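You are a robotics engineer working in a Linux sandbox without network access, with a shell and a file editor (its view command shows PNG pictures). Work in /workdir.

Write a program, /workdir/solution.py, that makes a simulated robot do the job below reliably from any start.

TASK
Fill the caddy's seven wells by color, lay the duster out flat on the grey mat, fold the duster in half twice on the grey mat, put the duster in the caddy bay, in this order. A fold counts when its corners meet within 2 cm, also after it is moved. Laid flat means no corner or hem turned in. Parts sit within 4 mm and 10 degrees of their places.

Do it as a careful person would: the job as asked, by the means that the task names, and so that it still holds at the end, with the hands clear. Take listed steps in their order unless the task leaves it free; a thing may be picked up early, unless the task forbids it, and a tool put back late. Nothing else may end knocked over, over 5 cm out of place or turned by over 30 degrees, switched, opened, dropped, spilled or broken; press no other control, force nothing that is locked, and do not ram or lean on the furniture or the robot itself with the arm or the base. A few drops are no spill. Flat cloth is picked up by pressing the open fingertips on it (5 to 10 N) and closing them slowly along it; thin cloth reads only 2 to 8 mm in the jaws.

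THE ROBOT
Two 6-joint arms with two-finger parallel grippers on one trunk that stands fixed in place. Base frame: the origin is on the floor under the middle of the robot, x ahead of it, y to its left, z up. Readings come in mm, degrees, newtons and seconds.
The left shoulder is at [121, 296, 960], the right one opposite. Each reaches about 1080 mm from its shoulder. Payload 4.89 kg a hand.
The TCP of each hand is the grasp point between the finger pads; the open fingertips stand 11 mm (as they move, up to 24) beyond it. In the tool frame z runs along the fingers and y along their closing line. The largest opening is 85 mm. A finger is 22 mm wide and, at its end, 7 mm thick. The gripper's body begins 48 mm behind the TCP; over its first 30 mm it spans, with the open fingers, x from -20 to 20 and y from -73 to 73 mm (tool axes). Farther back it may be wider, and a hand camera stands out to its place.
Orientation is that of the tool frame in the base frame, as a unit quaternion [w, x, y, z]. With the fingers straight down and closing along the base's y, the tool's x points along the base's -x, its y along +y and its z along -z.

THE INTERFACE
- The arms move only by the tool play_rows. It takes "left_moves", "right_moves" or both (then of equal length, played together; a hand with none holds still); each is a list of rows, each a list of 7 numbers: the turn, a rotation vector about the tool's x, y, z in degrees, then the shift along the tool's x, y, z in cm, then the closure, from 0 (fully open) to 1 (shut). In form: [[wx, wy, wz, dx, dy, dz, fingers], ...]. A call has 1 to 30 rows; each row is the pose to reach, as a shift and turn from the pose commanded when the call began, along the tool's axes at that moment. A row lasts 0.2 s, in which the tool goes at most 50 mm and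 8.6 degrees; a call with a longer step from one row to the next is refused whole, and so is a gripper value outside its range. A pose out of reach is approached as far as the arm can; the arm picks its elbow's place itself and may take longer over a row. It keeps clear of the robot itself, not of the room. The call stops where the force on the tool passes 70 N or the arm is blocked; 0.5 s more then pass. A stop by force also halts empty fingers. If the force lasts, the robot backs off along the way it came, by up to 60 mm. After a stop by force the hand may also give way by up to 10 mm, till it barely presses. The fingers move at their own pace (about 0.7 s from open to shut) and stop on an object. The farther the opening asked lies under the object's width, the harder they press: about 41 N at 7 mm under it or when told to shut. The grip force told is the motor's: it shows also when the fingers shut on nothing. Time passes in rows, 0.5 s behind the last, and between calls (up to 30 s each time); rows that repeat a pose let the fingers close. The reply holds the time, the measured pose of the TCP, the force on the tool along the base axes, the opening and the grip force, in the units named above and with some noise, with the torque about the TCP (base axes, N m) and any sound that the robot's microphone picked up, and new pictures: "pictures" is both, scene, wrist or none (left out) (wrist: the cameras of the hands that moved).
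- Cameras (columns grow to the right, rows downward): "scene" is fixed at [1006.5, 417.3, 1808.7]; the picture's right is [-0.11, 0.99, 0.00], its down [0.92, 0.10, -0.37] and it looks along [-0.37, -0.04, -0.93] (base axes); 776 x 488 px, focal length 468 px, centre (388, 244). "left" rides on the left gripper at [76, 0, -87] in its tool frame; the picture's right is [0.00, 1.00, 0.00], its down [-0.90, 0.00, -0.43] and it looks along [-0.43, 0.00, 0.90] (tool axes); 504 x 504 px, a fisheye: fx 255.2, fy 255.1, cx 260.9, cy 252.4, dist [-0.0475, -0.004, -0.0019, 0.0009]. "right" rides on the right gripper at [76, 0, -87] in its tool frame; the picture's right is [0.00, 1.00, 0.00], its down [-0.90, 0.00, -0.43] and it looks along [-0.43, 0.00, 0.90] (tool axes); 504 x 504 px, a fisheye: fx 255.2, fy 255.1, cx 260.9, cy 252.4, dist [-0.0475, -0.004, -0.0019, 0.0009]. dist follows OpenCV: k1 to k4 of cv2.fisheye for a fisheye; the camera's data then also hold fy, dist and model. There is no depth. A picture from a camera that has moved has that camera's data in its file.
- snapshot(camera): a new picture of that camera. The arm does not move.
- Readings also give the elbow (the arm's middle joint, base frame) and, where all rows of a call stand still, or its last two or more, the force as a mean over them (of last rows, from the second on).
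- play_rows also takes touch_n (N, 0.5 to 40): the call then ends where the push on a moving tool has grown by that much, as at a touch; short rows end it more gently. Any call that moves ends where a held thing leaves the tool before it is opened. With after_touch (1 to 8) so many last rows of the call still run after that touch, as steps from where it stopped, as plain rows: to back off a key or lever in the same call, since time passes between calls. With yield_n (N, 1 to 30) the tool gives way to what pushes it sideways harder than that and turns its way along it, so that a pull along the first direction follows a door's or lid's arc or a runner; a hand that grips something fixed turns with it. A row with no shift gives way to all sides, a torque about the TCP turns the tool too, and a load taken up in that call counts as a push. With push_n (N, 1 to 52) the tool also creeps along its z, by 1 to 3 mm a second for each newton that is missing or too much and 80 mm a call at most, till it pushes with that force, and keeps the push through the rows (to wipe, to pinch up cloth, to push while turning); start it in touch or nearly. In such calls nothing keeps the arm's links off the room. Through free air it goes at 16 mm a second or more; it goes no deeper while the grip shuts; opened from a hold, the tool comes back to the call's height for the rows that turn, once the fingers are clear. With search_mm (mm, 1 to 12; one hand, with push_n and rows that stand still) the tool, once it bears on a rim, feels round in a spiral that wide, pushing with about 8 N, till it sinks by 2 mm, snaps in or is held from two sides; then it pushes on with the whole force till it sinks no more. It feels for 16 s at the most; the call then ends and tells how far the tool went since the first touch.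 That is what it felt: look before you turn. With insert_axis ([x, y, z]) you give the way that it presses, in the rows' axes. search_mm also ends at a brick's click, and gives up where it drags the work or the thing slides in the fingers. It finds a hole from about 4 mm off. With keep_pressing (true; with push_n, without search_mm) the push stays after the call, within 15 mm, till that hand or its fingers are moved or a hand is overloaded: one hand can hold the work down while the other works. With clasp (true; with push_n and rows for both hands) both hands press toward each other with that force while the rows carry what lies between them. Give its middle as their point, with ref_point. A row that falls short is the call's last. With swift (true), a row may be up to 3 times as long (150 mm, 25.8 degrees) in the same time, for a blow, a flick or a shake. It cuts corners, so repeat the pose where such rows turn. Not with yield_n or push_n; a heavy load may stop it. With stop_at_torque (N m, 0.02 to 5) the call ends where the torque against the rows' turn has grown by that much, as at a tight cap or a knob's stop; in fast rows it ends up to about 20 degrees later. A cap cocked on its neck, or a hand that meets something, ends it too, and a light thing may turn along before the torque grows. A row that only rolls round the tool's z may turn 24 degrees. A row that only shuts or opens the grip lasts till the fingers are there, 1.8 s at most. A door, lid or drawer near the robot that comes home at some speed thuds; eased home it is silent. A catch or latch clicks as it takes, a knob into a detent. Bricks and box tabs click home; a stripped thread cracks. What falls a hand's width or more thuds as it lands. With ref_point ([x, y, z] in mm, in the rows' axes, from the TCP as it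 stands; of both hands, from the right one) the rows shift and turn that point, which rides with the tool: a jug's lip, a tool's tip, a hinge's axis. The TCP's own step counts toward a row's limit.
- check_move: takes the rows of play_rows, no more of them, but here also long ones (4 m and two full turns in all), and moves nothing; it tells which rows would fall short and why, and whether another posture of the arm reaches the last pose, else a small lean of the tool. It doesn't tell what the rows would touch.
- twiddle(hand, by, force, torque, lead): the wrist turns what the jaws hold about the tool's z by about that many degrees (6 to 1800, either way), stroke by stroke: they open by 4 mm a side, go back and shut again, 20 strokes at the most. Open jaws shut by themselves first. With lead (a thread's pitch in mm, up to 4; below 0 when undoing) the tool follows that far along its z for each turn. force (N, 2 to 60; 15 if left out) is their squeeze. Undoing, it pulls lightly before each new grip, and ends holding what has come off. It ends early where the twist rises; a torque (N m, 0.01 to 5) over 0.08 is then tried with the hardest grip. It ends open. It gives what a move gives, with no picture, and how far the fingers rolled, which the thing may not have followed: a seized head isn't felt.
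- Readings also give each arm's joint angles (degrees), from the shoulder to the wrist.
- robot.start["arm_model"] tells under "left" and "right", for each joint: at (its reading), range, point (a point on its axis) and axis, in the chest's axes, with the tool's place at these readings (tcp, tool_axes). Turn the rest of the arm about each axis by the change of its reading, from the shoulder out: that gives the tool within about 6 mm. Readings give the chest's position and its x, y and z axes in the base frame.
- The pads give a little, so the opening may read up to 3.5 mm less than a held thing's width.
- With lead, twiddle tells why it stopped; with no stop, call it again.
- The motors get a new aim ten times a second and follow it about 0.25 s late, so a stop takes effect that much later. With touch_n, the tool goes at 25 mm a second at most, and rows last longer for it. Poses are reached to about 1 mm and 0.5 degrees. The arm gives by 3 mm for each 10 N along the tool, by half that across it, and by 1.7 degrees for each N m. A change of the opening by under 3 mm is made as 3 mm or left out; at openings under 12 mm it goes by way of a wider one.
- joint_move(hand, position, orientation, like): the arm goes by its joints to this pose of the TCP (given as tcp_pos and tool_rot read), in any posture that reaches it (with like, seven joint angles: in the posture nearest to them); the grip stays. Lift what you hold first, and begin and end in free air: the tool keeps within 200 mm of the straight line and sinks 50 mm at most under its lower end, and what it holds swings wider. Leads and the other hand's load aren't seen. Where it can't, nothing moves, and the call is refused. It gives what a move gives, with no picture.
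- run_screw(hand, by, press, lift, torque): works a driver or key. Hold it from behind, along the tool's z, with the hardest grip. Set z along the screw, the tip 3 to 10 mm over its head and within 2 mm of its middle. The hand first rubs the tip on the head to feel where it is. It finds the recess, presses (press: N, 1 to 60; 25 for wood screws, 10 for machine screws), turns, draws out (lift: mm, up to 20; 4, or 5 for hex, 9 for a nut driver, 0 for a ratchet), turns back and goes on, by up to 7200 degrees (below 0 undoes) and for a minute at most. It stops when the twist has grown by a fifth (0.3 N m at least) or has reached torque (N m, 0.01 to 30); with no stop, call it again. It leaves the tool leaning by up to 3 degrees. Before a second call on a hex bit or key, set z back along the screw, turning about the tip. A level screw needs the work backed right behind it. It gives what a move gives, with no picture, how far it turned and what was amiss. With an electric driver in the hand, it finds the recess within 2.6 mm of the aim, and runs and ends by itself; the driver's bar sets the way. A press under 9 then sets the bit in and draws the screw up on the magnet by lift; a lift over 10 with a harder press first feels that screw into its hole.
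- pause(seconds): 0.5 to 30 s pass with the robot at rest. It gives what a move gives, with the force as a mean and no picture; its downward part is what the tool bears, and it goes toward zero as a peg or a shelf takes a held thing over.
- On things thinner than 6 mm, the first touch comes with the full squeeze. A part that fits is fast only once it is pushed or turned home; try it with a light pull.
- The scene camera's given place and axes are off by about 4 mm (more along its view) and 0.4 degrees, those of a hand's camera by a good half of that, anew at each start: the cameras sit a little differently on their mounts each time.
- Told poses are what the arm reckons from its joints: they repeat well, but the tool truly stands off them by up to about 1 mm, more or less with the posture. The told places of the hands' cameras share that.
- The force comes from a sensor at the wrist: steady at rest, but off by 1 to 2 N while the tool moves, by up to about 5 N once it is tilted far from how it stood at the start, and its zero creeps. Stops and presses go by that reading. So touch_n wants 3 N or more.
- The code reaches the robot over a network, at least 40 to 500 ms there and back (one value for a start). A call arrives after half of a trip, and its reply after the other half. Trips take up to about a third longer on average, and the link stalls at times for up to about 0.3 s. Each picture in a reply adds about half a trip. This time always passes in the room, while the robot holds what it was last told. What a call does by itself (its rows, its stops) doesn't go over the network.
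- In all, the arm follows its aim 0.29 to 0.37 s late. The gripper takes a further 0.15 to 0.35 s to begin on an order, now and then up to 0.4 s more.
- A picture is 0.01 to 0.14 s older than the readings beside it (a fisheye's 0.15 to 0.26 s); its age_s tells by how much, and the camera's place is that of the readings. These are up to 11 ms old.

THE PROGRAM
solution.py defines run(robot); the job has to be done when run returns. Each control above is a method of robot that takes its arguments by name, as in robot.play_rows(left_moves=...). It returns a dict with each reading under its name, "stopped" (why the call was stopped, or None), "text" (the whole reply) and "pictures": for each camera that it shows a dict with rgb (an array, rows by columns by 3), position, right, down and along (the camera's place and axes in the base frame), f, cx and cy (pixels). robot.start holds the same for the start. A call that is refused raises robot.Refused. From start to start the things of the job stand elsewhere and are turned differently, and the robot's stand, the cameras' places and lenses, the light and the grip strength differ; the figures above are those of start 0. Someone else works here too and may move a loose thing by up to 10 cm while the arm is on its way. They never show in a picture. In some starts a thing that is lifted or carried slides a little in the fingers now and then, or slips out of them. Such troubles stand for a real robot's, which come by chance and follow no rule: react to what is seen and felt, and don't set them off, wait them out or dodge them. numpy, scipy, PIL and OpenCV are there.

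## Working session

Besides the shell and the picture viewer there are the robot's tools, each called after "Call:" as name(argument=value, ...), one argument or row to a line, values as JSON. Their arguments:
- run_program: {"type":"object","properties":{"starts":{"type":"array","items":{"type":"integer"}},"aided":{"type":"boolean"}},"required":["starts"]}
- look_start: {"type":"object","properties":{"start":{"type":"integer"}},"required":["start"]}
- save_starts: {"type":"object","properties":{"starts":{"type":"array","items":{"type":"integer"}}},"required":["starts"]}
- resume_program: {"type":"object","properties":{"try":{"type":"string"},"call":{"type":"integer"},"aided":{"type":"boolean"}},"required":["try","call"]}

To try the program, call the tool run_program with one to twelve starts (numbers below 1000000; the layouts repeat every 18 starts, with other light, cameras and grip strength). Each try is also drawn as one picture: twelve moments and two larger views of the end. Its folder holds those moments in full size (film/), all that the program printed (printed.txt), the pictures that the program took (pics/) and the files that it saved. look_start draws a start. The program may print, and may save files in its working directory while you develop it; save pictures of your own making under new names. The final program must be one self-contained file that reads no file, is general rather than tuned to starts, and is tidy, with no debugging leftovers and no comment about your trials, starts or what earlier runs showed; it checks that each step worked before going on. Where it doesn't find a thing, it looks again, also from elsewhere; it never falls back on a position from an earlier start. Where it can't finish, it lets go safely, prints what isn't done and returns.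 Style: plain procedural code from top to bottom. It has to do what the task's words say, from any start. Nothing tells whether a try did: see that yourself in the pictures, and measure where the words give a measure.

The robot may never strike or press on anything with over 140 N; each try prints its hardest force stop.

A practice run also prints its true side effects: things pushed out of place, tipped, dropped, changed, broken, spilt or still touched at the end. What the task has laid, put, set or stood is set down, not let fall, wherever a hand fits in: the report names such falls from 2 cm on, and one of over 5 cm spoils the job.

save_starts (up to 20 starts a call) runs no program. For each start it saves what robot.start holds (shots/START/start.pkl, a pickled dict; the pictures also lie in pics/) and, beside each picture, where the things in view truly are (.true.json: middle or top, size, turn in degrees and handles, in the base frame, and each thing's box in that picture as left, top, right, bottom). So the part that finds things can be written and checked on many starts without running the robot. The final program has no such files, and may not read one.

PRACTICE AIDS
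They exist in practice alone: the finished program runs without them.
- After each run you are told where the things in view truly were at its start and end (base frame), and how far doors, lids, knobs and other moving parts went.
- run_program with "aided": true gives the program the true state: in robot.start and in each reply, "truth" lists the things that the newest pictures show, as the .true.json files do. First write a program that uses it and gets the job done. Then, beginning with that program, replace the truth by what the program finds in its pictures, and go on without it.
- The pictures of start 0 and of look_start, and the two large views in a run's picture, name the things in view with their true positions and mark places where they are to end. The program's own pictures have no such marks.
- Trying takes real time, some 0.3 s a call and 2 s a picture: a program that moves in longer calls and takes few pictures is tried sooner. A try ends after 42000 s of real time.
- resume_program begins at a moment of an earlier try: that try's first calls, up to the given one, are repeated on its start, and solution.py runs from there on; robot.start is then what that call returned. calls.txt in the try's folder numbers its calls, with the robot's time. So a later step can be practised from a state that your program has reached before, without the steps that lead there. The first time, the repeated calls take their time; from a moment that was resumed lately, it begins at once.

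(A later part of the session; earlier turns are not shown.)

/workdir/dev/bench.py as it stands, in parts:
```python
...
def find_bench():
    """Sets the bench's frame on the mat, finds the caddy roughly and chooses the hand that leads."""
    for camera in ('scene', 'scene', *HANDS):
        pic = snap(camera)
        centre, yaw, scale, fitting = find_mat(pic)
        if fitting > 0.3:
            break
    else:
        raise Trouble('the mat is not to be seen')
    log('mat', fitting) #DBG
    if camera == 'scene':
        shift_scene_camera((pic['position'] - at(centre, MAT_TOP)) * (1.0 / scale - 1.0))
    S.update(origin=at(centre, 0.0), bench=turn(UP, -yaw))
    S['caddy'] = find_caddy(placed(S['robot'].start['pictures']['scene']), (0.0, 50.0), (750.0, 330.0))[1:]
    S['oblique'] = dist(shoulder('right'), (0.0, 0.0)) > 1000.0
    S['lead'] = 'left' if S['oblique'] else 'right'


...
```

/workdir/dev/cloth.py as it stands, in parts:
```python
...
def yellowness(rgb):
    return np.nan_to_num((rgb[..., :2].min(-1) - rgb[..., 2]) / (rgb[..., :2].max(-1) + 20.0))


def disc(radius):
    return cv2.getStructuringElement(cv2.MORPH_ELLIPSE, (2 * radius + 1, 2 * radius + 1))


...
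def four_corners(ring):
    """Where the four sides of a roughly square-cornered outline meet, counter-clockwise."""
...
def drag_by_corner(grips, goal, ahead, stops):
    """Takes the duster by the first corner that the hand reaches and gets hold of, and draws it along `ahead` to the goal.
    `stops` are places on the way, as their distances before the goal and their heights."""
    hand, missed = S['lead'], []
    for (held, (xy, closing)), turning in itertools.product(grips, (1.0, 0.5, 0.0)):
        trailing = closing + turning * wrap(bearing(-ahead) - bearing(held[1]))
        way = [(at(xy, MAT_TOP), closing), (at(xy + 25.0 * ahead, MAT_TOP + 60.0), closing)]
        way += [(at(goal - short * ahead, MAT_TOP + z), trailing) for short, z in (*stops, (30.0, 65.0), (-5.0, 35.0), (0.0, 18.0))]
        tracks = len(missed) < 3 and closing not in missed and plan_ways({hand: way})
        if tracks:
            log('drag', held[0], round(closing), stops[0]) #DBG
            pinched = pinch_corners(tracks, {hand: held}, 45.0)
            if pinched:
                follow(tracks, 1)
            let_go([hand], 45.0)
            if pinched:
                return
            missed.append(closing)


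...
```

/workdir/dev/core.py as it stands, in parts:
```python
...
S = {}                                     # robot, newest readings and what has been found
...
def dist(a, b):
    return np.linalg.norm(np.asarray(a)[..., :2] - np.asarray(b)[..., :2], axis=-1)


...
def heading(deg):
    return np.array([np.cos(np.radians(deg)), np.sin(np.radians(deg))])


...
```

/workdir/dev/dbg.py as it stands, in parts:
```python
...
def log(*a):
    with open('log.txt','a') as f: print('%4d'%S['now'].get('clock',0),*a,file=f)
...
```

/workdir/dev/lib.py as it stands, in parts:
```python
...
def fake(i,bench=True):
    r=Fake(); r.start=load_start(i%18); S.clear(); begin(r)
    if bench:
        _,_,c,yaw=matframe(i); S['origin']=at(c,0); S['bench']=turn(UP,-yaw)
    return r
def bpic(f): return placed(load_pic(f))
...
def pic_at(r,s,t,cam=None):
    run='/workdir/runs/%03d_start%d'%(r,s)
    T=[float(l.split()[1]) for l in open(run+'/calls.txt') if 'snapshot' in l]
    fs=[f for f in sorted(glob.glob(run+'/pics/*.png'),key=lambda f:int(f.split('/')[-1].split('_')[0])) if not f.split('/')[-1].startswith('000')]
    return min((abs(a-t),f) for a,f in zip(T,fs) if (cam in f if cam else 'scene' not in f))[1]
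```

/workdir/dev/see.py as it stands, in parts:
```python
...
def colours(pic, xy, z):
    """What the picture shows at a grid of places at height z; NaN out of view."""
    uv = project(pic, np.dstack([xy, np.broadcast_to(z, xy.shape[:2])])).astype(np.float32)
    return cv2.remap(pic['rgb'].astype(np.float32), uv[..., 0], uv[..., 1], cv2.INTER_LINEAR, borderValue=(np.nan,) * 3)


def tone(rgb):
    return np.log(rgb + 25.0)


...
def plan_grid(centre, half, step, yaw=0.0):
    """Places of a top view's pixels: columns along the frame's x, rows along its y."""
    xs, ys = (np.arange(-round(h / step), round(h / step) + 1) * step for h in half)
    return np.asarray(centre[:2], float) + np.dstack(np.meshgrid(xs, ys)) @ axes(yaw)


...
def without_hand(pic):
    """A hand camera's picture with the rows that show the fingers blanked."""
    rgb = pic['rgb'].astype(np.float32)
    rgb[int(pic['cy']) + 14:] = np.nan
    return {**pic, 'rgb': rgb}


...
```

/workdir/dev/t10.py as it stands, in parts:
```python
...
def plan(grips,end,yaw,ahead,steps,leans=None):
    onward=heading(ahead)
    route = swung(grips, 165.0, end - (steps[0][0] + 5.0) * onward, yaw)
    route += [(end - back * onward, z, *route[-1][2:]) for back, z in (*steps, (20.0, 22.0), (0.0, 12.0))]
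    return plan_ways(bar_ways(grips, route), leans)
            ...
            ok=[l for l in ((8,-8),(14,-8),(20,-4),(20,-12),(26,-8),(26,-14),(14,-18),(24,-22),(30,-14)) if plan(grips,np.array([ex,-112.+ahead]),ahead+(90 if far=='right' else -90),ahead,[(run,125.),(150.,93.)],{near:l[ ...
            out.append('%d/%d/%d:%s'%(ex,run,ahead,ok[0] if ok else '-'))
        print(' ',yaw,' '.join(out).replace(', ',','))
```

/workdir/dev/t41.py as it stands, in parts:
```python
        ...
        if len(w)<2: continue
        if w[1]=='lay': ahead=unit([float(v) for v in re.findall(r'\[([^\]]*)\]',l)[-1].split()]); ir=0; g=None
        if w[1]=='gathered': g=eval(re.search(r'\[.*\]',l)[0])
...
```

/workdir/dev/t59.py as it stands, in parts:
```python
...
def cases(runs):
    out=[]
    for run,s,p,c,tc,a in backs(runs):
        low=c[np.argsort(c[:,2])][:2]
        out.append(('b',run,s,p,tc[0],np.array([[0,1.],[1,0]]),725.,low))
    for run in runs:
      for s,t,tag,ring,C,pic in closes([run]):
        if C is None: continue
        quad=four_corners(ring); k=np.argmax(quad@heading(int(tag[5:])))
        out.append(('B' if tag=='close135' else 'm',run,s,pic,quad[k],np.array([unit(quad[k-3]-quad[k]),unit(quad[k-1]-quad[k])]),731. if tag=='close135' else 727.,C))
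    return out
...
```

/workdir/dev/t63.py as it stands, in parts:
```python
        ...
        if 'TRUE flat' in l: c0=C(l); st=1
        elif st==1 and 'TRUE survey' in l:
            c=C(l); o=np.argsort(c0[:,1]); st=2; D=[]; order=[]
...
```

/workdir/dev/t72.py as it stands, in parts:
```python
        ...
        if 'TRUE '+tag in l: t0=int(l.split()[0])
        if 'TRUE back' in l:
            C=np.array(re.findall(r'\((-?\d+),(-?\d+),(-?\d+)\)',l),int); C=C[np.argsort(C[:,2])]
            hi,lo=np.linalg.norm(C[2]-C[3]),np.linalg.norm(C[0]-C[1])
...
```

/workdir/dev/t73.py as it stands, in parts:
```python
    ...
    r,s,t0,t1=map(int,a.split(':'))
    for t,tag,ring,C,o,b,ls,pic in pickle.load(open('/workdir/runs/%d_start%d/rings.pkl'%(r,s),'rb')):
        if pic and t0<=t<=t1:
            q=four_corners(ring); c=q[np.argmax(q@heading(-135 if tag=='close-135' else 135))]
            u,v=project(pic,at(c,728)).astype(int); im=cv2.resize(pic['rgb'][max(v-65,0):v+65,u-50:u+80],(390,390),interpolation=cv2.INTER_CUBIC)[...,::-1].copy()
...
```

View /workdir/my/a.png

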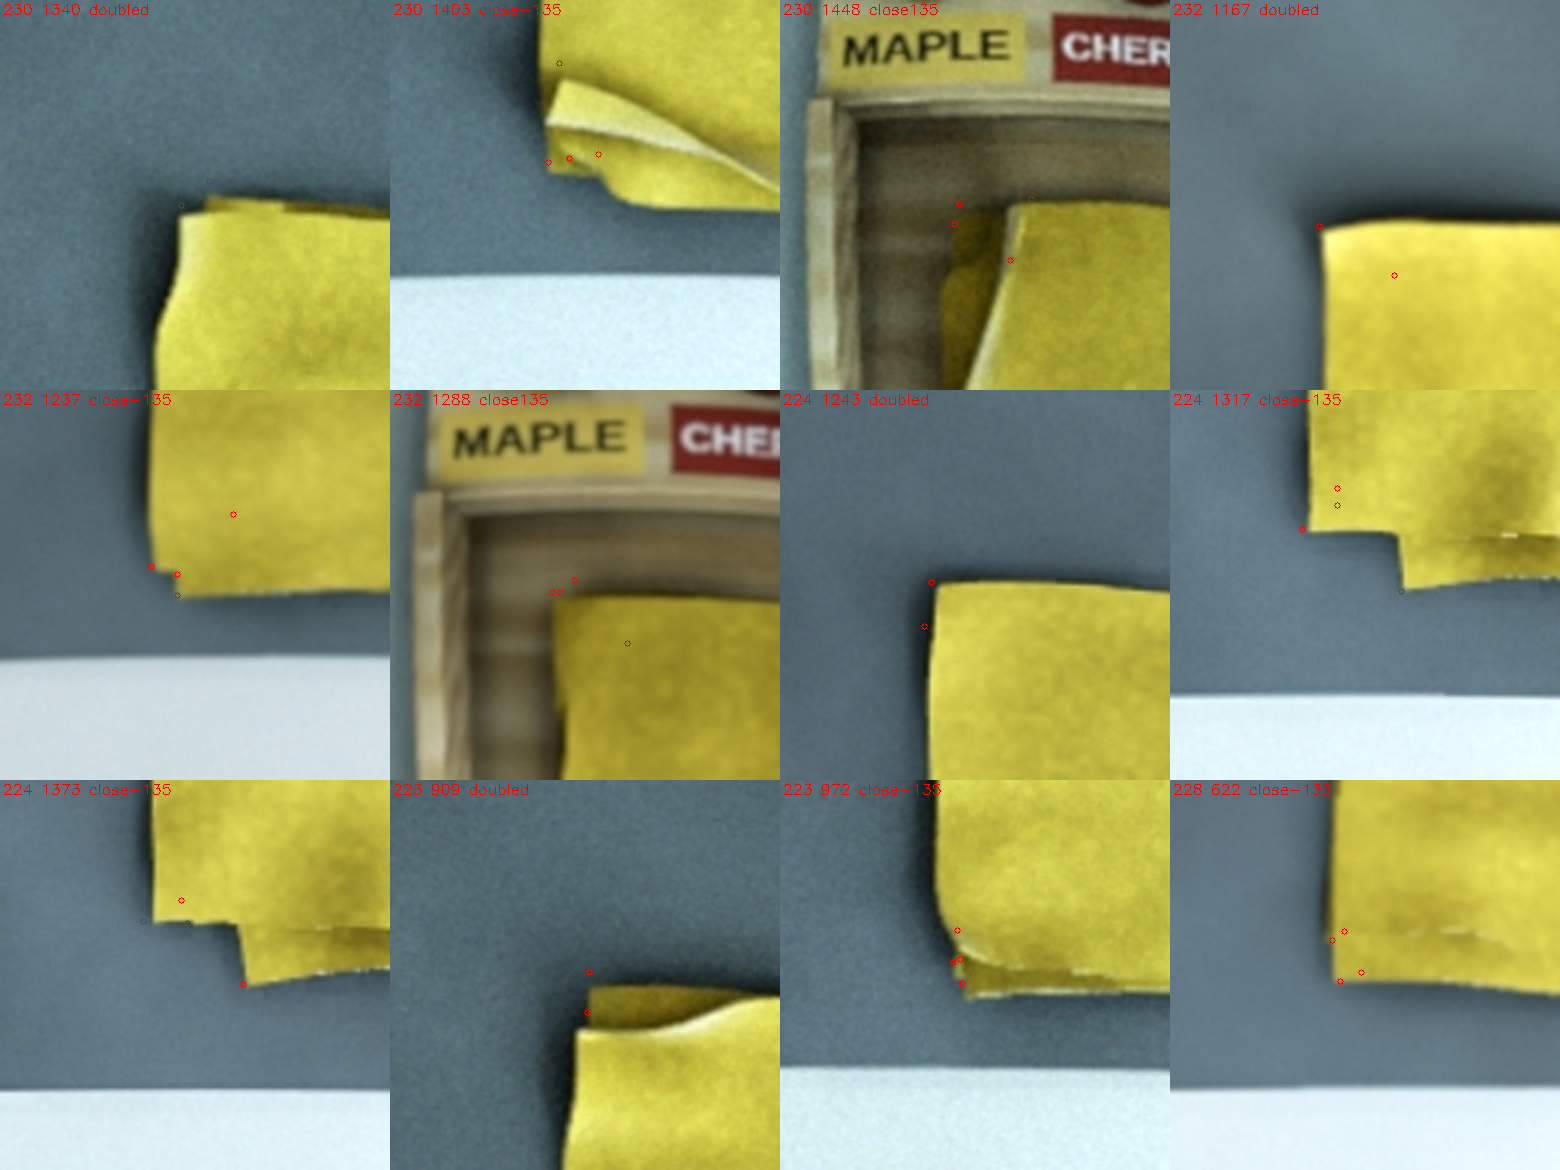

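```bash
cd /workdir/dev; cat > t74.py <<'E'
# collect close views with truth
import sys,pickle
from lib import *
D=[]
for f in sorted(glob.glob('/workdir/runs/1[56][0-9]_start*/rings.pkl')):
    r,s=map(int,re.search(r'(\d+)_start(\d+)',f).groups())
    if r<155: continue
    R=pickle.load(open(f,'rb'))
    for t,tag,ring,C,o,b,ls,pic in R:
        if pic and C is not None and isinstance(tag,str):
            q=four_corners(ring); c=q[np.argmax(q@heading(-135 if tag=='close-135' else 135))]
            if tag=='doubled': K=C[np.argsort(-C[:,1])[:2]]
            else: K=C
            pic=dict(pic); pic=without_hand(pic)
            D.append(dict(name='%d/%d/%d'%(r,s,t),tag={'doubled':'d','close-135':'m','close135':'B'}.get(tag,tag),pic=pic,c=c,z={'doubled':725.,'close-135':728.,'close135':731.}.get(tag,725.),err=np.linalg.norm(K[:,None]-K,axis=2).max(),K=K))
    L=open(f.replace('rings.pkl','log.txt')).read().split('\n')
    for i,l in enumerate(L):
        if ' trailing ' in l and 'TRUE back' in L[i+1]:
            t=int(l.split()[0]); c=np.array(eval(l.split('trailing')[1]))[0]
            C=np.array(re.findall(r'\((-?\d+),(-?\d+),(-?\d+)\)',L[i+1]),float)
            if len(C)<4: continue
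            K=C[np.argsort(C[:,2])[:2]]+[0,0,722]
            S['origin'],S['bench']=R[0][4:6]; pic=bpic(pic_at(r,s,t,'left')); pic['position']=pic['position']+R[0][6]['left']@[pic['right'],pic['down'],pic['along']]
            D.append(dict(name='%d/%d/%d'%(r,s,t),tag='t',pic=pic,c=c,z=725.,err=np.linalg.norm(K[0]-K[1]),K=K))
pickle.dump(D,open('closes.pkl','wb')); print(len(D),{k:sum(d['tag']==k for d in D) for k in {d['tag'] for d in D}})
E
python3 t74.py; cat > t75.py <<'E'
import sys,pickle
from lib import *
from multiprocessing import Pool
D=pickle.load(open('closes.pkl','rb'))
def ratio(d):
    pic,corner,z=d['pic'],d['c'],d['z']; out=[[] for _ in range(4)]; grain=[]
    for yaw in range(0,180,20):
        grid=plan_grid(corner,(88.,88.),0.5,yaw); raw=colours(pic,grid,z); plan=np.nan_to_num(raw)
        yellow=cv2.GaussianBlur(yellowness(plan),(0,0),2.0); m=yellow>0.6*np.percentile(yellow,95)
        hull=cv2.fillConvexPoly(np.zeros(m.shape,np.uint8),cv2.convexHull(max(cv2.findContours(cv2.morphologyEx(np.uint8(m),cv2.MORPH_CLOSE,disc(5)),cv2.RETR_EXTERNAL,cv2.CHAIN_APPROX_SIMPLE)[0],key=cv2.contourArea)),1)
        near=dist(grid,corner)<75
        e0=0.5*ndimage.distance_transform_edt(m); e1=0.5*ndimage.distance_transform_edt(hull&np.isfinite(raw[...,0])&(plan.max(2)>30))
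        bend=abs(ndimage.gaussian_filter(tone(plan[...,:2].mean(2)),(5.,2.),order=(0,2)))
        for o,ins in zip(out,(e0>13,e1>13,e1>11,e1>9)): o.append(bend[ins&near].max())
        grain.append(np.median(bend[(e0>13)&near]))
    return [max(o)/np.mean(grain) for o in out]
R=Pool(8).map(ratio,D); pickle.dump(R,open('ratios.pkl','wb'))
for tag in 'dtmB':
    print(tag,'  '.join('%s:%d[%s]'%(d['name'][4:7],d['err'],' '.join('%.0f'%v for v in r)) for d,r in sorted(zip(D,R),key=lambda x:-x[0]['err']) if d['tag']==tag))
E
nproc; time python3 t75.py
```

```text
174 {'t': 50, 'd': 15, 'm': 76, 'B': 33}
2
d 222:27[6 6 6 6]  232:23[6 6 6 6]  231:23[7 7 7 7]  223:22[6 39 63 71]  222:15[6 6 6 11]  227:15[7 7 7 7]  230:15[6 6 6 6]  230:14[6 6 6 6]  226:12[6 6 6 6]  224:11[7 7 7 7]  229:10[6 6 6 6]  224:9[6 6 6 6]  229:9[5 5 6 6]  225:8[6 6 6 6]  228:7[6 6 6 6]
t 208:72[17 29 31 31]  208:27[27 27 33 34]  213:24[23 24 28 29]  199:24[15 15 15 30]  232:23[9 9 22 25]  230:21[9 9 26 31]  204:18[6 44 44 49]  223:17[6 6 7 7]  226:17[6 6 6 9]  205:16[7 7 7 7]  209:16[6 6 6 6]  207:15[5 5 7 23]  222:15[22 30 44 51]  199:14[6 6 6 9]  198:13[6 6 6 8]  207:13[6 6 9 10]  202:12[6 6 6 7]  225:12[6 6 11 44]  221:11[6 6 8 36]  216:11[8 8 8 33]  217:10[6 6 6 6]  206:10[6 8 12 16]  228:10[6 6 6 7]  231:10[8 12 21 32]  218:9[7 7 7 7]  206:8[5 5 20 31]  202:8[6 6 6 7]  214:8[6 6 6 11]  215:8[7 7 7 7]  229:7[9 10 27 36]  205:7[6 6 6 6]  230:6[6 6 6 12]  201:6[6 6 8 13]  203:6[7 7 22 57]  224:6[7 7 7 26]  207:6[5 5 5 6]  209:6[6 7 7 7]  204:5[5 5 5 5]  227:5[7 7 7 7]  201:5[6 6 6 6]  229:5[7 7 7 8]  205:4[6 6 6 6]  222:4[5 6 6 11]  200:4[6 6 6 6]  204:4[5 5 5 6]  219:4[7 7 7 7]  201:4[6 6 6 6]  202:2[7 7 7 7]  224:2[6 6 8 8]  203:1[7 7 7 7]
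m 204:55[33 33 33 33]  204:48[47 47 47 47]  230:32[8 37 45 46]  209:32[6 6 9 41]  207:32[18 18 18 18]  209:30[7 7 18 33]  213:29[5 5 5 5]  224:29[9 15 30 55]  224:28[9 16 28 53]  205:27[19 19 19 19]  205:27[20 20 20 20]  205:27[22 22 22 22]  227:27[7 7 7 17]  201:23[11 11 25 26]  232:23[5 5 5 5]  227:22[7 7 7 7]  198:22[6 6 6 6]  205:21[25 25 25 25]  205:21[7 7 7 7]  203:21[6 6 6 6]  198:21[6 6 6 6]  223:20[6 6 6 11]  208:20[5 5 5 5]  215:20[6 6 6 11]  223:20[9 11 16 17]  203:20[6 6 6 7]  221:20[6 6 6 6]  205:20[6 6 11 19]  223:19[6 11 16 18]  221:18[6 6 6 6]  214:18[8 8 8 8]  216:18[5 5 5 5]  229:18[5 5 5 5]  214:18[7 7 7 7]  217:18[7 7 7 7]  218:17[7 7 7 7]  226:17[6 6 6 6]  204:17[18 18 18 18]  202:17[6 9 11 14]  219:16[7 7 7 7]  229:16[5 5 5 5]  202:16[6 6 6 6]  202:16[6 6 6 6]  202:15[6 6 6 6]  216:15[5 5 5 5]  221:15[6 6 6 6]  218:15[8 8 8 8]  202:14[6 6 6 6]  222:14[7 7 7 7]  202:14[5 5 5 5]  207:14[5 5 5 5]  224:13[7 7 7 7]  204:13[6 6 15 19]  206:13[6 6 6 6]  229:13[7 7 7 7]  215:13[5 5 5 5]  231:12[6 6 6 6]  205:12[7 7 7 7]  201:12[7 7 7 7]  228:12[11 15 15 15]  201:12[7 7 7 7]  219:12[7 7 7 7]  207:12[5 5 7 21]  217:12[7 7 7 7]  225:11[6 6 6 6]  200:11[6 6 6 6]  206:10[6 6 6 6]  230:10[6 6 6 6]  205:10[7 7 7 7]  203:10[6 6 6 6]  228:10[6 6 6 6]  209:9[6 6 6 6]  204:9[6 6 6 6]  204:8[6 6 6 6]  207:7[7 7 7 7]  199:7[7 7 7 7]
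B 202:44[11 18 28 36]  208:42[45 45 45 45]  206:37[14 14 14 24]  204:31[43 31 46 54]  202:30[18 20 22 25]  202:29[21 24 24 24]  204:28[11 11 13 13]  230:28[6 53 57 57]  200:24[52 52 52 52]  213:23[7 7 11 46]  230:23[18 18 18 31]  201:22[19 21 29 34]  232:20[6 6 6 6]  199:19[14 14 14 14]  205:19[18 25 42 48]  198:18[6 6 6 6]  222:17[6 6 29 59]  201:17[8 8 8 8]  214:16[8 8 8 8]  227:16[6 7 34 65]  221:15[7 7 7 7]  215:15[15 18 47 56]  226:13[6 6 6 6]  203:12[6 6 6 6]  203:12[6 6 25 40]  225:11[6 6 6 6]  207:10[6 6 6 6]  219:10[7 7 7 7]  216:9[6 6 6 6]  217:9[7 7 7 7]  229:8[6 6 6 6]  218:8[7 7 7 7]  231:8[7 7 7 7]
real	0m25.106s
user	0m48.807s
sys	0m0.737s
```

```bash
cd /workdir/dev; cat > t76.py <<'E'
import sys,glob,re,numpy as np
# layer order from 'back' (held pair) ; prints top pair minus bottom pair along the sequence
for run in sys.argv[1:]:
  for f in sorted(glob.glob('/workdir/runs/%s_start*/log.txt'%run)):
    s=int(re.search(r'start(\d+)',f)[1]); out=[]; order=None
    for l in open(f).read().split('\n')+[' 0 lay ']:
        C=np.array(re.findall(r'\((-?\d+),(-?\d+),(-?\d+)\)',l),int)
        if (' lay ' in l or ' drag ' in l or '# lift' in l) and order is not None:
            if len(out)>1: print(run,s,'D' if s%18 in(0,2,4,5,8,11,13,17) else 'H',' '.join(out))
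            out=[]; order=None
        if 'TRUE back' in l and len(C)==4: order=np.argsort(C[:,2])
        if order is None: continue
        if ' scooped ' in l and 'TRUE' not in l: out.append('['+l.split()[-1]+']')
        if len(C)==4 and re.search('TRUE (packet|scooped|stowed)',l):
            d=C[order[2:]][:,:2]-C[order[:2]][:,:2].mean(0)
            if 'stowed' in l: d=np.c_[-d[:,1],d[:,0]]
            out.append(l.split()[2][:2]+'%d,%d/%d,%d'%tuple(d.ravel().round()))
E
python3 t76.py 152 153 154 155 156 157 159
```

```text
152 174 H pa-15,7/-17,-3 [14.9]] sc-14,0/-14,-10 st2,-6/-2,-11
152 175 D pa3,-14/1,-20 [15.4]] sc6,-14/2,-20 st2,-2/-4,-5
152 176 H pa-2,10/-8,0 [14.4]] sc-7,13/-12,-2 pa-7,11/-11,-4 [16.1]] sc-6,5/-12,-8 pa-6,5/-12,-8 [14.7]] sc-6,7/-12,-3
152 177 H pa14,10/-5,-12 [14.8]] sc14,8/-4,-16 st10,17/-8,5
152 178 H pa0,-10/-2,-10 [14.3]] sc1,-16/-2,-10 st5,-2/-1,-4
152 179 D pa0,-8/10,-18 [15.4]] sc5,-5/11,-15 st20,-10/6,-8
152 180 D pa-2,-12/6,-18 [15.1]] sc-2,-16/6,-21 st-4,-4/-3,-4
152 181 H pa0,-10/14,-18 [15.5]] sc1,-10/13,-18 st0,1/4,-2
152 182 D pa-7,-6/-6,-8 [15.4]] sc-8,-8/-8,-10 st-4,-4/-6,-2
152 184 D pa0,-8/2,-12 [15.4]] sc0,-4/3,-12 pa0,-5/4,-12 [14.3]] sc1,-4/4,-13 pa0,-4/4,-13 []] sc0,-4/3,-14
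152 185 D pa-2,-8/-2,-10 [15.5]] sc-4,-11/-4,-11 st-4,-1/-4,-2
153 186 H pa-4,-1/-10,-3 [6.4>3.2] sc-5,-8/-11,-6 st-6,0/-6,-4 st-8,-2/-8,-6
153 187 H pa-1,-4/-3,-2 [4.3>4.0] sc4,-8/4,16 st6,-6/12,-3 st6,-6/4,-2
153 189 H pa-2,-1/0,-4 [8.0>4.0] sc-8,12/2,-10 st-16,30/6,-8 st-18,32/6,-2
153 190 H pa0,-10/4,-10 [3.6>3.1] sc0,-12/4,-14 st-6,-2/0,-4 st-8,-2/-1,-4
153 194 H pa20,24/-2,-4 [2.3>2.0] sc22,34/2,0 pa22,33/2,0 [4.3>2.7] sc21,35/3,0 st-18,56/12,-2
153 194 H pa8,10/-6,0 [6.6>3.1] sc10,14/-4,8 st28,10/-14,20 st24,6/-20,6
153 195 H pa-1,-9/9,-13 [3.7>3.7] sc1,-8/8,-11 st-2,-4/0,0 st-6,-6/0,0
153 196 H pa-4,-5/0,-8 [8.0>7.1] sc3,-3/2,-9 pa3,-6/2,-10 [3.6>3.6] sc4,-10/2,-14 st2,-4/-2,-2 st-2,-6/-2,-4
154 202 D pa26,-16/-2,-10 [7.7>2.8] sc28,-14/4,-5 pa27,-16/3,-8 [3.1>2.8] sc28,-18/2,-10 st10,-5/6,-9
154 204 H pa-12,-2/-6,-4 [4.5>4.5] sc-11,-7/-5,-8 st-2,-6/2,-4
154 208 H pa11,4/-1,0 [3.7>2.1] sc11,6/-2,12 pa10,6/-2,12 [5.3>2.1] sc11,4/-3,14
155 198 D pa-4,-10/-4,-14 [7.6>6.9] sc-4,-10/-4,-14 pa-4,-10/-6,-12 [3.2>3.2] sc-2,-11/-4,-13 st-6,-2/-16,-2
155 200 D pa0,-6/3,-10 [3.1>2.9] sc14,0/8,-10 st21,-4/5,-3
155 201 H pa1,-9/-4,-8 [4.4>4.0] sc0,-11/-6,-10 st-6,0/-14,2
155 201 H pa16,-6/-2,-11 [3.2>2.8] sc18,-10/-2,-14 st15,-4/-4,-4
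155 202 D pa2,-8/4,-15 [2.8>2.8] sc9,7/7,-13 st26,-7/2,-4
155 202 D pa-4,-4/-2,-4 [7.7>2.8] sc-6,-4/-10,3 pa-6,-4/-10,2 [2.8>2.8] sc-8,-6/-22,14 st-8,-2/-24,32
155 203 D pa4,-18/12,-18 [3.5>3.5] sc6,-17/12,-19 st2,-6/6,-6
155 204 H pa-6,-2/-4,-3 [8.3>7.0] sc-2,-2/-3,-4 pa-2,-4/-3,-6 [3.8>3.8] sc2,2/-2,-8 st26,-6/6,-6
155 204 H pa13,44/-7,39 [6.7>2.9] sc12,40/-7,32 pa12,40/-6,30 [3.2>3.2] sc12,38/-5,28 st15,22/-3,24
155 205 H pa2,-6/-2,-6 [4.8>4.5] sc0,-7/-20,13 st-2,-2/-14,8
155 205 H pa-4,-12/-8,-11 [0.0>0.0] sc-4,-10/-12,-2 pa-4,-10/-12,-2 [1.5>1.5] sc-4,-10/-10,0
155 206 D pa-7,1/-3,-3 [6.5>1.5] sc-26,28/-2,-4
155 207 H pa-2,-4/-2,-4 [5.7>5.2] sc0,-10/0,-8 pa0,-8/0,-10 [3.1>3.1] sc0,-12/2,-12 st-1,-2/1,-4
155 208 H pa-2,-7/-4,-8 [3.9>3.7] sc4,-2/-2,-10 st32,-9/3,-12
155 209 D pa4,-6/12,-18 [7.1>1.9] sc4,-8/11,-18 pa5,-8/11,-18 [1.9>1.9] sc4,-9/10,-15
156 199 H pa-4,-2/-4,-2 [2.7>2.7] sc-2,-6/-9,10 st2,-5/-3,14
156 201 H pa2,-4/-6,-4 [6.8>2.4] sc2,-6/-10,10
156 202 D pa-2,-4/-7,-6 [12.2>11.9] sc-3,1/-6,-3 pa-3,1/-6,-2 [8.0>5.9] sc-2,8/-6,6 pa-2,8/-6,6 [3.1>2.8] sc-2,10/-5,9 st0,28/-3,24
156 203 D pa4,-6/0,-7 [6.7>3.5] sc2,-11/2,-14 pa2,-11/2,-14 [3.5>3.2] sc2,-11/2,-14 st6,-4/8,-6
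156 204 H pa-12,7/-8,-2 [3.5>1.6] sc-7,16/-7,-2 pa-8,14/-7,-2 [1.9>1.9] sc-9,12/-7,-2
156 205 H pa-4,2/2,0 [3.6>1.5] sc-7,22/4,0 pa-7,18/4,0 [5.1>2.1] sc-12,20/1,-4 pa-12,20/0,-4 pa-12,20/0,-4 pa-12,20/0,-4
156 206 D pa-4,0/-8,0 [2.9>2.5] sc-5,-3/-18,18 st-6,0/-26,24
156 207 H pa-2,5/4,-5 [6.3>1.7] sc-9,21/6,-9 pa-8,20/6,-9 [1.7>1.7] sc-8,20/6,-8
156 209 D pa0,4/-4,0 [4.3>1.9] sc-18,26/-4,-2
157 213 H pa-16,-9/-10,-14 [3.6>3.6] sc0,-6/-5,-17 st4,-8/-2,-12
157 214 H pa0,-10/-4,-8 [6.4>2.9] sc-2,-12/-6,-9 pa-2,-11/-5,-8 [2.9>2.9] sc-2,-12/-6,-8 st-1,-4/-5,0
157 215 D pa8,-10/-1,-8 [5.6>4.9] sc9,-14/4,-14 pa9,-14/4,-14 [3.1>2.8] sc11,-16/6,-14 st10,-7/6,-6
157 216 D pa2,-8/-2,-11 [6.8>6.0] sc0,-10/-4,-13 pa0,-9/-4,-11 [3.6>3.6] sc0,-10/-4,-12 st0,0/-2,-4
157 217 H pa-2,-10/-4,-10 [6.0>5.2] sc0,-14/-2,-14 pa0,-14/-2,-14 [2.8>2.8] sc0,-15/-2,-14 st2,-6/2,-6
157 218 D pa-6,-10/0,-10 [6.0>2.7] sc-6,-8/0,-10 pa-6,-8/0,-10 [2.7>2.4] sc-7,-9/0,-10 st-4,-3/0,-1
157 219 H pa0,-6/-7,-6 [6.7>3.0] sc-2,-10/-8,-12 pa-2,-11/-8,-11 [3.3>3.0] sc-2,-12/-8,-12 st-2,-2/-6,-4
157 221 D pa-3,-6/-7,-8 [6.1>2.3] sc-8,-9/-10,-9 pa-8,-9/-10,-9 [7.6>6.7] sc-7,-7/-16,1 pa-6,-8/-16,0 [2.3>2.3] sc-7,-9/-16,-1 st-8,0/-12,0
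159 222 H pa0,-10/4,-9 [3.1>2.8] sc0,-10/4,-10 st4,-8/8,-6
159 223 H pa1,8/2,-4 [5.1>1.2] sc0,16/1,-3 pa-1,13/2,-5 [5.1>1.5] sc2,5/3,-12 pa1,3/4,-13 [1.5>1.5] sc1,0/4,-17
159 224 D pa-8,-8/-9,-10 [2.7>2.7] sc-17,5/-9,-9 st-22,18/-10,-4
159 224 D pa-9,-8/15,-23 [7.6>6.8] sc-10,-1/14,-18 pa-10,-2/14,-18 [5.7>2.7] sc-9,-3/15,-19
159 225 H pa-5,-7/0,-10 [5.2>4.9] sc-3,-6/0,-8 st0,-7/0,-9
159 226 H pa0,-10/-4,-10 [5.1>4.7] sc0,-9/-4,-8 st-2,-3/-4,-3
159 227 D pa4,-12/10,-20 [6.5>3.2] sc8,-17/12,-23 pa8,-17/11,-22 [3.6>3.2] sc8,-16/12,-24 st10,-5/10,-10
159 228 H pa-6,-4/-6,-2 [7.1>4.8] sc-2,-5/0,8
159 229 D pa-3,-6/3,-8 [3.6>3.6] sc-14,10/0,-6 st-20,24/0,-2
159 229 D pa3,-8/-2,-10 [6.4>2.8] sc2,-8/-4,-10 pa2,-8/-3,-8 [2.8>2.8] sc2,-10/-3,-10 st2,0/-4,0
159 230 H pa-2,-8/4,-8 [4.8>3.1] sc12,0/6,-8 st18,-6/6,-6
159 230 H pa2,22/10,2 [3.6>3.1] sc-2,8/10,4 st-2,16/12,12
159 231 H pa-4,-4/-8,-4 [3.1>2.7] sc-4,-8/-6,-8 st-2,-2/-2,-4
159 232 H pa-12,-5/-6,-12 [3.6>3.1] sc-10,-4/-6,-11 st-4,-9/-4,-11
```

```bash
cd /workdir/runs; for r in 150 151 152 153 155; do f=$(ls -d ${r}_start* | head -1); echo "=== $f"; grep -n "^PIN" $f/solution.py; awk '/^def scoop/{f=1} /^def stow/{f=0} f' $f/solution.py | grep -v '"""\|DBG\|Tells\|^$' > /tmp/sc$r.txt; grep -n "corners\[:, 1\] *+\|ys = " $f/solution.py | cut -c1-150; done; cat /tmp/sc152.txt; for r in 150 151 153 155; do echo "--- 152 vs $r"; diff /tmp/sc152.txt /tmp/sc$r.txt | grep '^>' ; done; grep -h " scooped " 152_start*/log.txt | grep -v TRUE | head -20; cd ../dev; python3 t76.py 148 149 150 151
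```

```text
=== 150_start169
815:PIN = 22.0                                 # from a fold to the finger that holds the cloth down beside it
281:    rays = heading(np.arange(0, 360, 5.0)).T
300:    xs, ys = (np.arange(-round(h / step), round(h / step) + 1) * step for h in half)
488:    rays = centre - pic['position'] + np.concatenate([ring + axis * PART_HEIGHT[radius] / 2, ring - axis * PART_HEIGHT[radius] / 2])
988:    ways = {}
1483:        xs, ys = xs + np.mean(corners[:, 0] - sides) - 5.0, corners[:, 1] + 22.0 - V['bias']
=== 151_start171
815:PIN = 22.0                                 # from a fold to the finger that holds the cloth down beside it
281:    rays = heading(np.arange(0, 360, 5.0)).T
300:    xs, ys = (np.arange(-round(h / step), round(h / step) + 1) * step for h in half)
488:    rays = centre - pic['position'] + np.concatenate([ring + axis * PART_HEIGHT[radius] / 2, ring - axis * PART_HEIGHT[radius] / 2])
988:    ways = {}
1483:        xs, ys = xs + np.mean(corners[:, 0] - sides) - 5.0, corners[:, 1] + 22.0 - V['bias']
=== 152_start174
815:PIN = 22.0                                 # from a fold to the finger that holds the cloth down beside it
281:    rays = heading(np.arange(0, 360, 5.0)).T
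300:    xs, ys = (np.arange(-round(h / step), round(h / step) + 1) * step for h in half)
488:    rays = centre - pic['position'] + np.concatenate([ring + axis * PART_HEIGHT[radius] / 2, ring - axis * PART_HEIGHT[radius] / 2])
988:    ways = {}
1483:        xs, ys = xs + np.mean(corners[:, 0] - sides) - 5.0, corners[:, 1] + 22.0 - V['bias']
=== 153_start186
815:PIN = 24.5                                 # from a fold to the finger that holds the cloth down beside it
281:    rays = heading(np.arange(0, 360, 5.0)).T
300:    xs, ys = (np.arange(-round(h / step), round(h / step) + 1) * step for h in half)
489:    rays = centre - pic['position'] + np.concatenate([ring + axis * PART_HEIGHT[radius] / 2, ring - axis * PART_HEIGHT[radius] / 2])
998:    ways = {}
1505:        xs, ys = xs + np.mean(corners[:, 0] - sides) - 5.0, corners[:, 1] + 15.5
=== 155_start198
815:PIN = 24.5                                 # from a fold to the finger that holds the cloth down beside it
281:    rays = heading(np.arange(0, 360, 5.0)).T
300:    xs, ys = (np.arange(-round(h / step), round(h / step) + 1) * step for h in half)
489:    rays = centre - pic['position'] + np.concatenate([ring + axis * PART_HEIGHT[radius] / 2, ring - axis * PART_HEIGHT[radius] / 2])
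1011:    ways = {}
1551:        xs, ys = xs + np.mean(corners[:, 0] - sides) - 5.0, corners[:, 1] + 15.5
def scoop(hand, pin, outward, R):
    def stop(opening, z):
        Q = turn(np.cross(UP, at(outward, 0.0)), np.degrees(4.0 / (max(opening, 12.0) + 7.0))) @ R
        return tip_pose(at(pin, z), Q, opening) + opening / 2 * np.sign(Q[:2, 1] @ outward) * Q[:, 1], Q, opening
    span, push = PIN + 17.0, 17.0
    travel(hand, *stop(span, MAT_TOP + 70.0))
    off = (hem_at(look(hand), pin + PIN * outward, outward) - pin) @ outward - PIN
    if abs(off) > 10.0:
        return False
    pin = pin + off * outward
    move(hand, stop(span, MAT_TOP + 26.0), (*stop(span, MAT_TOP + 9.0), 3))
    move(hand, (None, None, None, 8), push_n=push)
    z = pose(hand)[0][2] - stop(span, 0.0)[0][2]
    move(hand, *[stop(opening, z) for opening in np.arange(span - 3.5, 11.0, -3.5)], stop(0.0, z), (None, None, None, 4), push_n=push)
    move(hand, (pose(hand)[0] + 9.0 * UP, None, None, 2), (None, None, None, 2))
    return 2.2 < width(hand) < 7.0
--- 152 vs 150
> def scoop2(hand, pin, outward, R, path, push=17.0, pics=()):
>     def stop(opening, drop, back, z):
>         Q = turn(np.cross(UP, at(outward, 0.0)), np.degrees(drop / (max(opening, 12.0) + 7.0))) @ R
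>         return tip_pose(at(pin - back * outward, z), Q, opening) + opening / 2 * np.sign(Q[:2, 1] @ outward) * Q[:, 1], Q, opening
>     travel(hand, *stop(*path[0], MAT_TOP + 70.0))
>     move(hand, stop(*path[0], MAT_TOP + 26.0), (*stop(*path[0], MAT_TOP + 9.0), 3))
>     move(hand, (None, None, None, 8), push_n=push)
>     z = pose(hand)[0][2] - stop(*path[0], 0.0)[0][2]
>     log('  pressed', round(z - MAT_TOP, 1), force(hand).round(1))
>     if pics: snap(hand)
>     cuts=[1,*pics,len(path)]
>     for a,b in zip(cuts,cuts[1:]):
>         move(hand, *[stop(*p, z) for p in path[a:b]], (None, None, None, 4 if b==len(path) else 2), push_n=push)
>         if b<len(path): snap(hand); log('   at',width(hand),force(hand).round(1))
>     w=width(hand)
>     move(hand, (pose(hand)[0] + 9.0 * UP, None, None, 2), (None, None, None, 2))
>     log('  scooped', w, width(hand))
>     dbg_cloth('scooped', hand)
>     return width(hand)
> def mkpath(P,drops=lambda o:4.0,backs=lambda o:0.0):
>     os=list(np.arange(P+17.0,11.0,-3.5))+[0.0]
>     return [(o,drops(o),backs(o)) for o in os]
> def run(robot):
>     V.update(tries=[(28,"base"),(28,"base")],pics=(5,7,9))
>     begin(robot)
>     s,st=min(STATES.items(),key=lambda kv:abs(kv[1]['clock']-robot.start['clock'])+.01*dist(kv[1]['origin'],robot.start['right_tcp_pos'])*(kv[0]!=V.get('s')))
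>     dbg_begin(robot,s); hand=S['lead']
>     S.update(origin=np.array(st['origin']),bench=turn(UP,-st['yaw']),lens_shift={k:np.array(v) for k,v in st['ls'].items()})
>     log('##',s,V)
>     quad=np.array(st['quad']); m=(quad+np.roll(quad,-1,0))/2; k=m[:,1].argmin(); loose,fold=m[k],m[k-2]
>     closing=bearing(fold-loose); outward=heading(closing)
>     for P,kind in V['tries']:
>         pin=fold-P*outward+V.get('side',0.)*heading(closing-90)
>         lift=(0.0, 0.0), (-5.0, 45.0), (20.0, 120.0), (50.0, 165.0)
>         lay=(-300.0, 160.0), (-170.0, 96.0), (-10.0, 96.0), (46.0, 50.0), (58.0, 22.0), (56.0, 12.0)
>         way=[(at(pin - back * outward, MAT_TOP + z), closing) for back, z in lift]
>         way+=[(at(on_caddy(BAY) + step * heading(0.), WELL_FLOOR + z), 0.) for step, z in lay]
>         tracks=plan_ways({hand: way})
>         path={'base':mkpath(P),
>               'lift':mkpath(P,lambda o:np.interp(o,[12,P-14,P-7,P-1],[2,-4,-4,4])),
>               'flat':mkpath(P,lambda o:2.5),
>               'steep':mkpath(P,lambda o:np.interp(o,[12,P],[8,4.5]))}[kind]
>         w=scoop2(hand,pin,outward,reaching(hand,*tracks[hand][0])[1],path,V.get('push',17.),V.get('pics',()))
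>         if V.get('low') and w<V['low']:
>             pivot=loose+115.*heading(closing-90)
>             way=[(at(pin,MAT_TOP),closing),(at(pin+12*outward,MAT_TOP+25),closing)]
>             way+=[(at(pivot+(pin+15*outward-pivot)@axes(-a),MAT_TOP+z),closing-a-e) for a,z,e in((15,35,8),(30,40,8),(45,45,8),(60,50,8),(75,60,8),(88,66,6))]
>             way+=[(at(on_caddy(BAY) + [step,dy], WELL_FLOOR + z), c) for step,dy,z,c in((-70,8,64,-6),(0,-4,60,-3),(50,-3,42,0),(66,0,22,0),(66,0,12,0))]
>             tracks=plan_ways({hand: way})
>             follow(tracks,1,8,speed=80.); dbg_cloth('turned','scene')
>             follow(tracks,8,speed=80.); let_go([hand],20.); in_bay(); dbg_cloth('stowed'); break
>         if V.get('min',2.2)<w<7:
>             follow(tracks, 1, 4, speed=100.0); dbg_cloth('hanging', hand)
>             follow(tracks, 4, speed=100.0); let_go([hand],24.); in_bay(); dbg_cloth('stowed')
>             break
>         let_go([hand],P+10.); dbg_cloth('released',hand)
--- 152 vs 151
> def scoop2(hand, pin, outward, R, path, push=17.0, pics=()):
>     def stop(opening, drop, back, z):
>         Q = turn(np.cross(UP, at(outward, 0.0)), np.degrees(drop / (max(opening, 12.0) + 7.0))) @ R
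>         return tip_pose(at(pin - back * outward, z), Q, opening) + opening / 2 * np.sign(Q[:2, 1] @ outward) * Q[:, 1], Q, opening
>     travel(hand, *stop(*path[0], MAT_TOP + 70.0))
>     move(hand, stop(*path[0], MAT_TOP + 26.0), (*stop(*path[0], MAT_TOP + 9.0), 3))
>     move(hand, (None, None, None, 8), push_n=push)
>     z = pose(hand)[0][2] - stop(*path[0], 0.0)[0][2]
>     log('  pressed', round(z - MAT_TOP, 1), force(hand).round(1))
>     if pics: snap(hand)
>     cuts=[1,*pics,len(path)]
>     for a,b in zip(cuts,cuts[1:]):
>         move(hand, *[stop(*p, z) for p in path[a:b]], (None, None, None, 4 if b==len(path) else 2), push_n=push)
>         if b<len(path): snap(hand); log('   at',width(hand),force(hand).round(1))
>     w=width(hand)
>     move(hand, (pose(hand)[0] + 9.0 * UP, None, None, 2), (None, None, None, 2))
>     log('  scooped', w, width(hand))
>     dbg_cloth('scooped', hand)
>     return width(hand)
> def mkpath(P,drops=lambda o:4.0,backs=lambda o:0.0):
>     os=list(np.arange(P+17.0,11.0,-3.5))+[0.0]
>     return [(o,drops(o),backs(o)) for o in os]
> def run(robot):
>     V.update(tries=[(28,"base"),(28,"base")],pics=(5,7,9))
>     begin(robot)
>     s,st=min(STATES.items(),key=lambda kv:abs(kv[1]['clock']-robot.start['clock'])+.01*dist(kv[1]['origin'],robot.start['right_tcp_pos'])*(kv[0]!=V.get('s')))
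>     dbg_begin(robot,s); hand=S['lead']
>     S.update(origin=np.array(st['origin']),bench=turn(UP,-st['yaw']),lens_shift={k:np.array(v) for k,v in st['ls'].items()})
>     log('##',s,V)
>     quad=np.array(st['quad']); m=(quad+np.roll(quad,-1,0))/2; k=m[:,1].argmin(); loose,fold=m[k],m[k-2]
>     closing=bearing(fold-loose); outward=heading(closing)
>     for P,kind in V['tries']:
>         pin=fold-P*outward+V.get('side',0.)*heading(closing-90)
>         lift=(0.0, 0.0), (-5.0, 45.0), (20.0, 120.0), (50.0, 165.0)
>         lay=(-300.0, 160.0), (-170.0, 96.0), (-10.0, 96.0), (46.0, 50.0), (58.0, 22.0), (56.0, 12.0)
>         way=[(at(pin - back * outward, MAT_TOP + z), closing) for back, z in lift]
>         way+=[(at(on_caddy(BAY) + step * heading(0.), WELL_FLOOR + z), 0.) for step, z in lay]
>         tracks=plan_ways({hand: way})
>         path={'base':mkpath(P),
>               'lift':mkpath(P,lambda o:np.interp(o,[12,P-14,P-7,P-1],[2,-4,-4,4])),
>               'flat':mkpath(P,lambda o:2.5),
>               'steep':mkpath(P,lambda o:np.interp(o,[12,P],[8,4.5]))}[kind]
>         w=scoop2(hand,pin,outward,reaching(hand,*tracks[hand][0])[1],path,V.get('push',17.),V.get('pics',()))
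>         if V.get('low') and w<V['low']:
>             pivot=loose+115.*heading(closing-90)
>             way=[(at(pin,MAT_TOP),closing),(at(pin+12*outward,MAT_TOP+25),closing)]
>             way+=[(at(pivot+(pin+15*outward-pivot)@axes(-a),MAT_TOP+z),closing-a-e) for a,z,e in((15,35,8),(30,40,8),(45,45,8),(60,50,8),(75,60,8),(88,66,6))]
>             way+=[(at(on_caddy(BAY) + [step,dy], WELL_FLOOR + z), c) for step,dy,z,c in((-70,8,64,-6),(0,-4,60,-3),(50,-3,42,0),(66,0,22,0),(66,0,12,0))]
>             tracks=plan_ways({hand: way})
>             follow(tracks,1,8,speed=80.); dbg_cloth('turned','scene')
>             follow(tracks,8,speed=80.); let_go([hand],20.); in_bay(); dbg_cloth('stowed'); break
>         if V.get('min',2.2)<w<7:
>             follow(tracks, 1, 4, speed=100.0); dbg_cloth('hanging', hand)
>             follow(tracks, 4, speed=100.0); let_go([hand],24.); in_bay(); dbg_cloth('stowed')
>             break
>         let_go([hand],P+10.); dbg_cloth('released',hand)
--- 152 vs 153
> def scoop(hand, fold, outward, R, flap):
>         return tip_pose(at(fold - flap * outward, z), Q, opening) + opening / 2 * np.sign(Q[:2, 1] @ outward) * Q[:, 1], Q, opening
>     span, push = flap + 17.0, 17.0
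>     expected, fold = fold, hem_at(look(hand), fold, outward)
>     if dist(fold, expected) > 10.0:
>     S['flap'] = flap + 3.5 * np.sign(4.0 - width(hand))
--- 152 vs 155
> def scoop(hand, fold, outward, R):
>         return tip_pose(at(fold - flap * outward, z), Q, opening) + opening / 2 * np.sign(Q[:2, 1] @ outward) * Q[:, 1], Q, opening
>     flap = S['flaps'][-1]
>     span, push = flap + 17.0, 17.0
>     expected, fold = fold, hem_at(look(hand), fold, outward)
>     if dist(fold, expected) > 10.0:
>     taken = width(hand)
>     S['flaps'].append(flap + 3.5 * np.sign(5.0 - taken))
>     return width(hand) > 2.2 and taken < (5.6 if len(S['flaps']) < 4 else 8.5)
 291   scooped 6.4 [ 1.   8.8 14.9] 
 450   scooped 3.7 [-1.  11.6 15.4] 
 611   scooped 6.5 [ 2.3 11.9 14.4] 
 647   scooped 7.2 [ 2.5 10.2 16.1] 
 682   scooped 5.8 [ 3.7 10.8 14.7] 
 363   scooped 4.8 [ 1.7 11.1 14.8] 
 492   scooped 7.1 [ 1.4 11.4 14.3] 
 448   scooped 6.7 [ 0.3  9.2 15.4] 
 312   scooped 4.4 [-0.7 12.7 15.1] 
 602   scooped 3.6 [ 0.  11.5 15.5] 
 286   scooped 7.9 [-1.6 12.6 15.4] 
 319   scooped 10.4 [ 0.5 10.2 15.4] 
 366   scooped 9.9 [-1.1 12.  14.3] 
 413   scooped 10.4 [ 0.1 11.9 14. ] 
 318   scooped 2.9 [ 1.3  9.5 15.5] 
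```

```bash
cd /workdir/dev; cat > t77.py <<'E'
# scene views of surveys: run:start:t0:t1
import sys
from lib import *
ims=[]; size=200
for a in sys.argv[1:]:
    r,s,t0,t1=map(int,a.split(':')); fake(s); L=open('/workdir/runs/%d_start%d/log.txt'%(r,s)).read().split('\n'); row=[]
    for i,l in enumerate(L):
        if 'TRUE survey' in l and t0<=int(l.split()[0])<=t1:
            t=int(l.split()[0]); g=plan_grid((30,-25),(260,260),520/size)[::-1]
            im=np.nan_to_num(colours(bpic(pic_at(r,s,t,'scene')),g,724.)).astype(np.uint8)[:size,:size].copy()
            px=lambda p:(int((p[0]+230)*size/520),int((235-p[1])*size/520))
            for k,c in enumerate(np.array(re.findall(r'\((-?\d+),(-?\d+),(-?\d+)\)',l),int)): cv2.putText(im,str(k),(px(c)[0]-4,px(c)[1]+4),0,0.4,(255,0,0),1)
            for m in L[i+1:i+12]:
                if 'TRUE survey' in m: break
                if ' corner ' in m: cv2.circle(im,px([float(v) for v in re.search(r'\[([^\]]*)\]',m)[1].split()]),6,(0,0,255),1)
            cv2.putText(im,'%d:%d'%(s,t),(2,12),0,0.4,(255,0,255),1); row.append(im)
    ims+=(row+[row[0]*0]*8)[:8]
cv2.imwrite('/workdir/my/a.png',np.vstack([np.hstack(ims[i:i+8]) for i in range(0,len(ims),8)])[...,::-1])
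E
python3 t77.py 159:222:555:960 159:223:1080:1400 159:228:600:1400 159:224:650:1170 159:229:610:1200 159:230:660:1200
```

```text
(no output)
```

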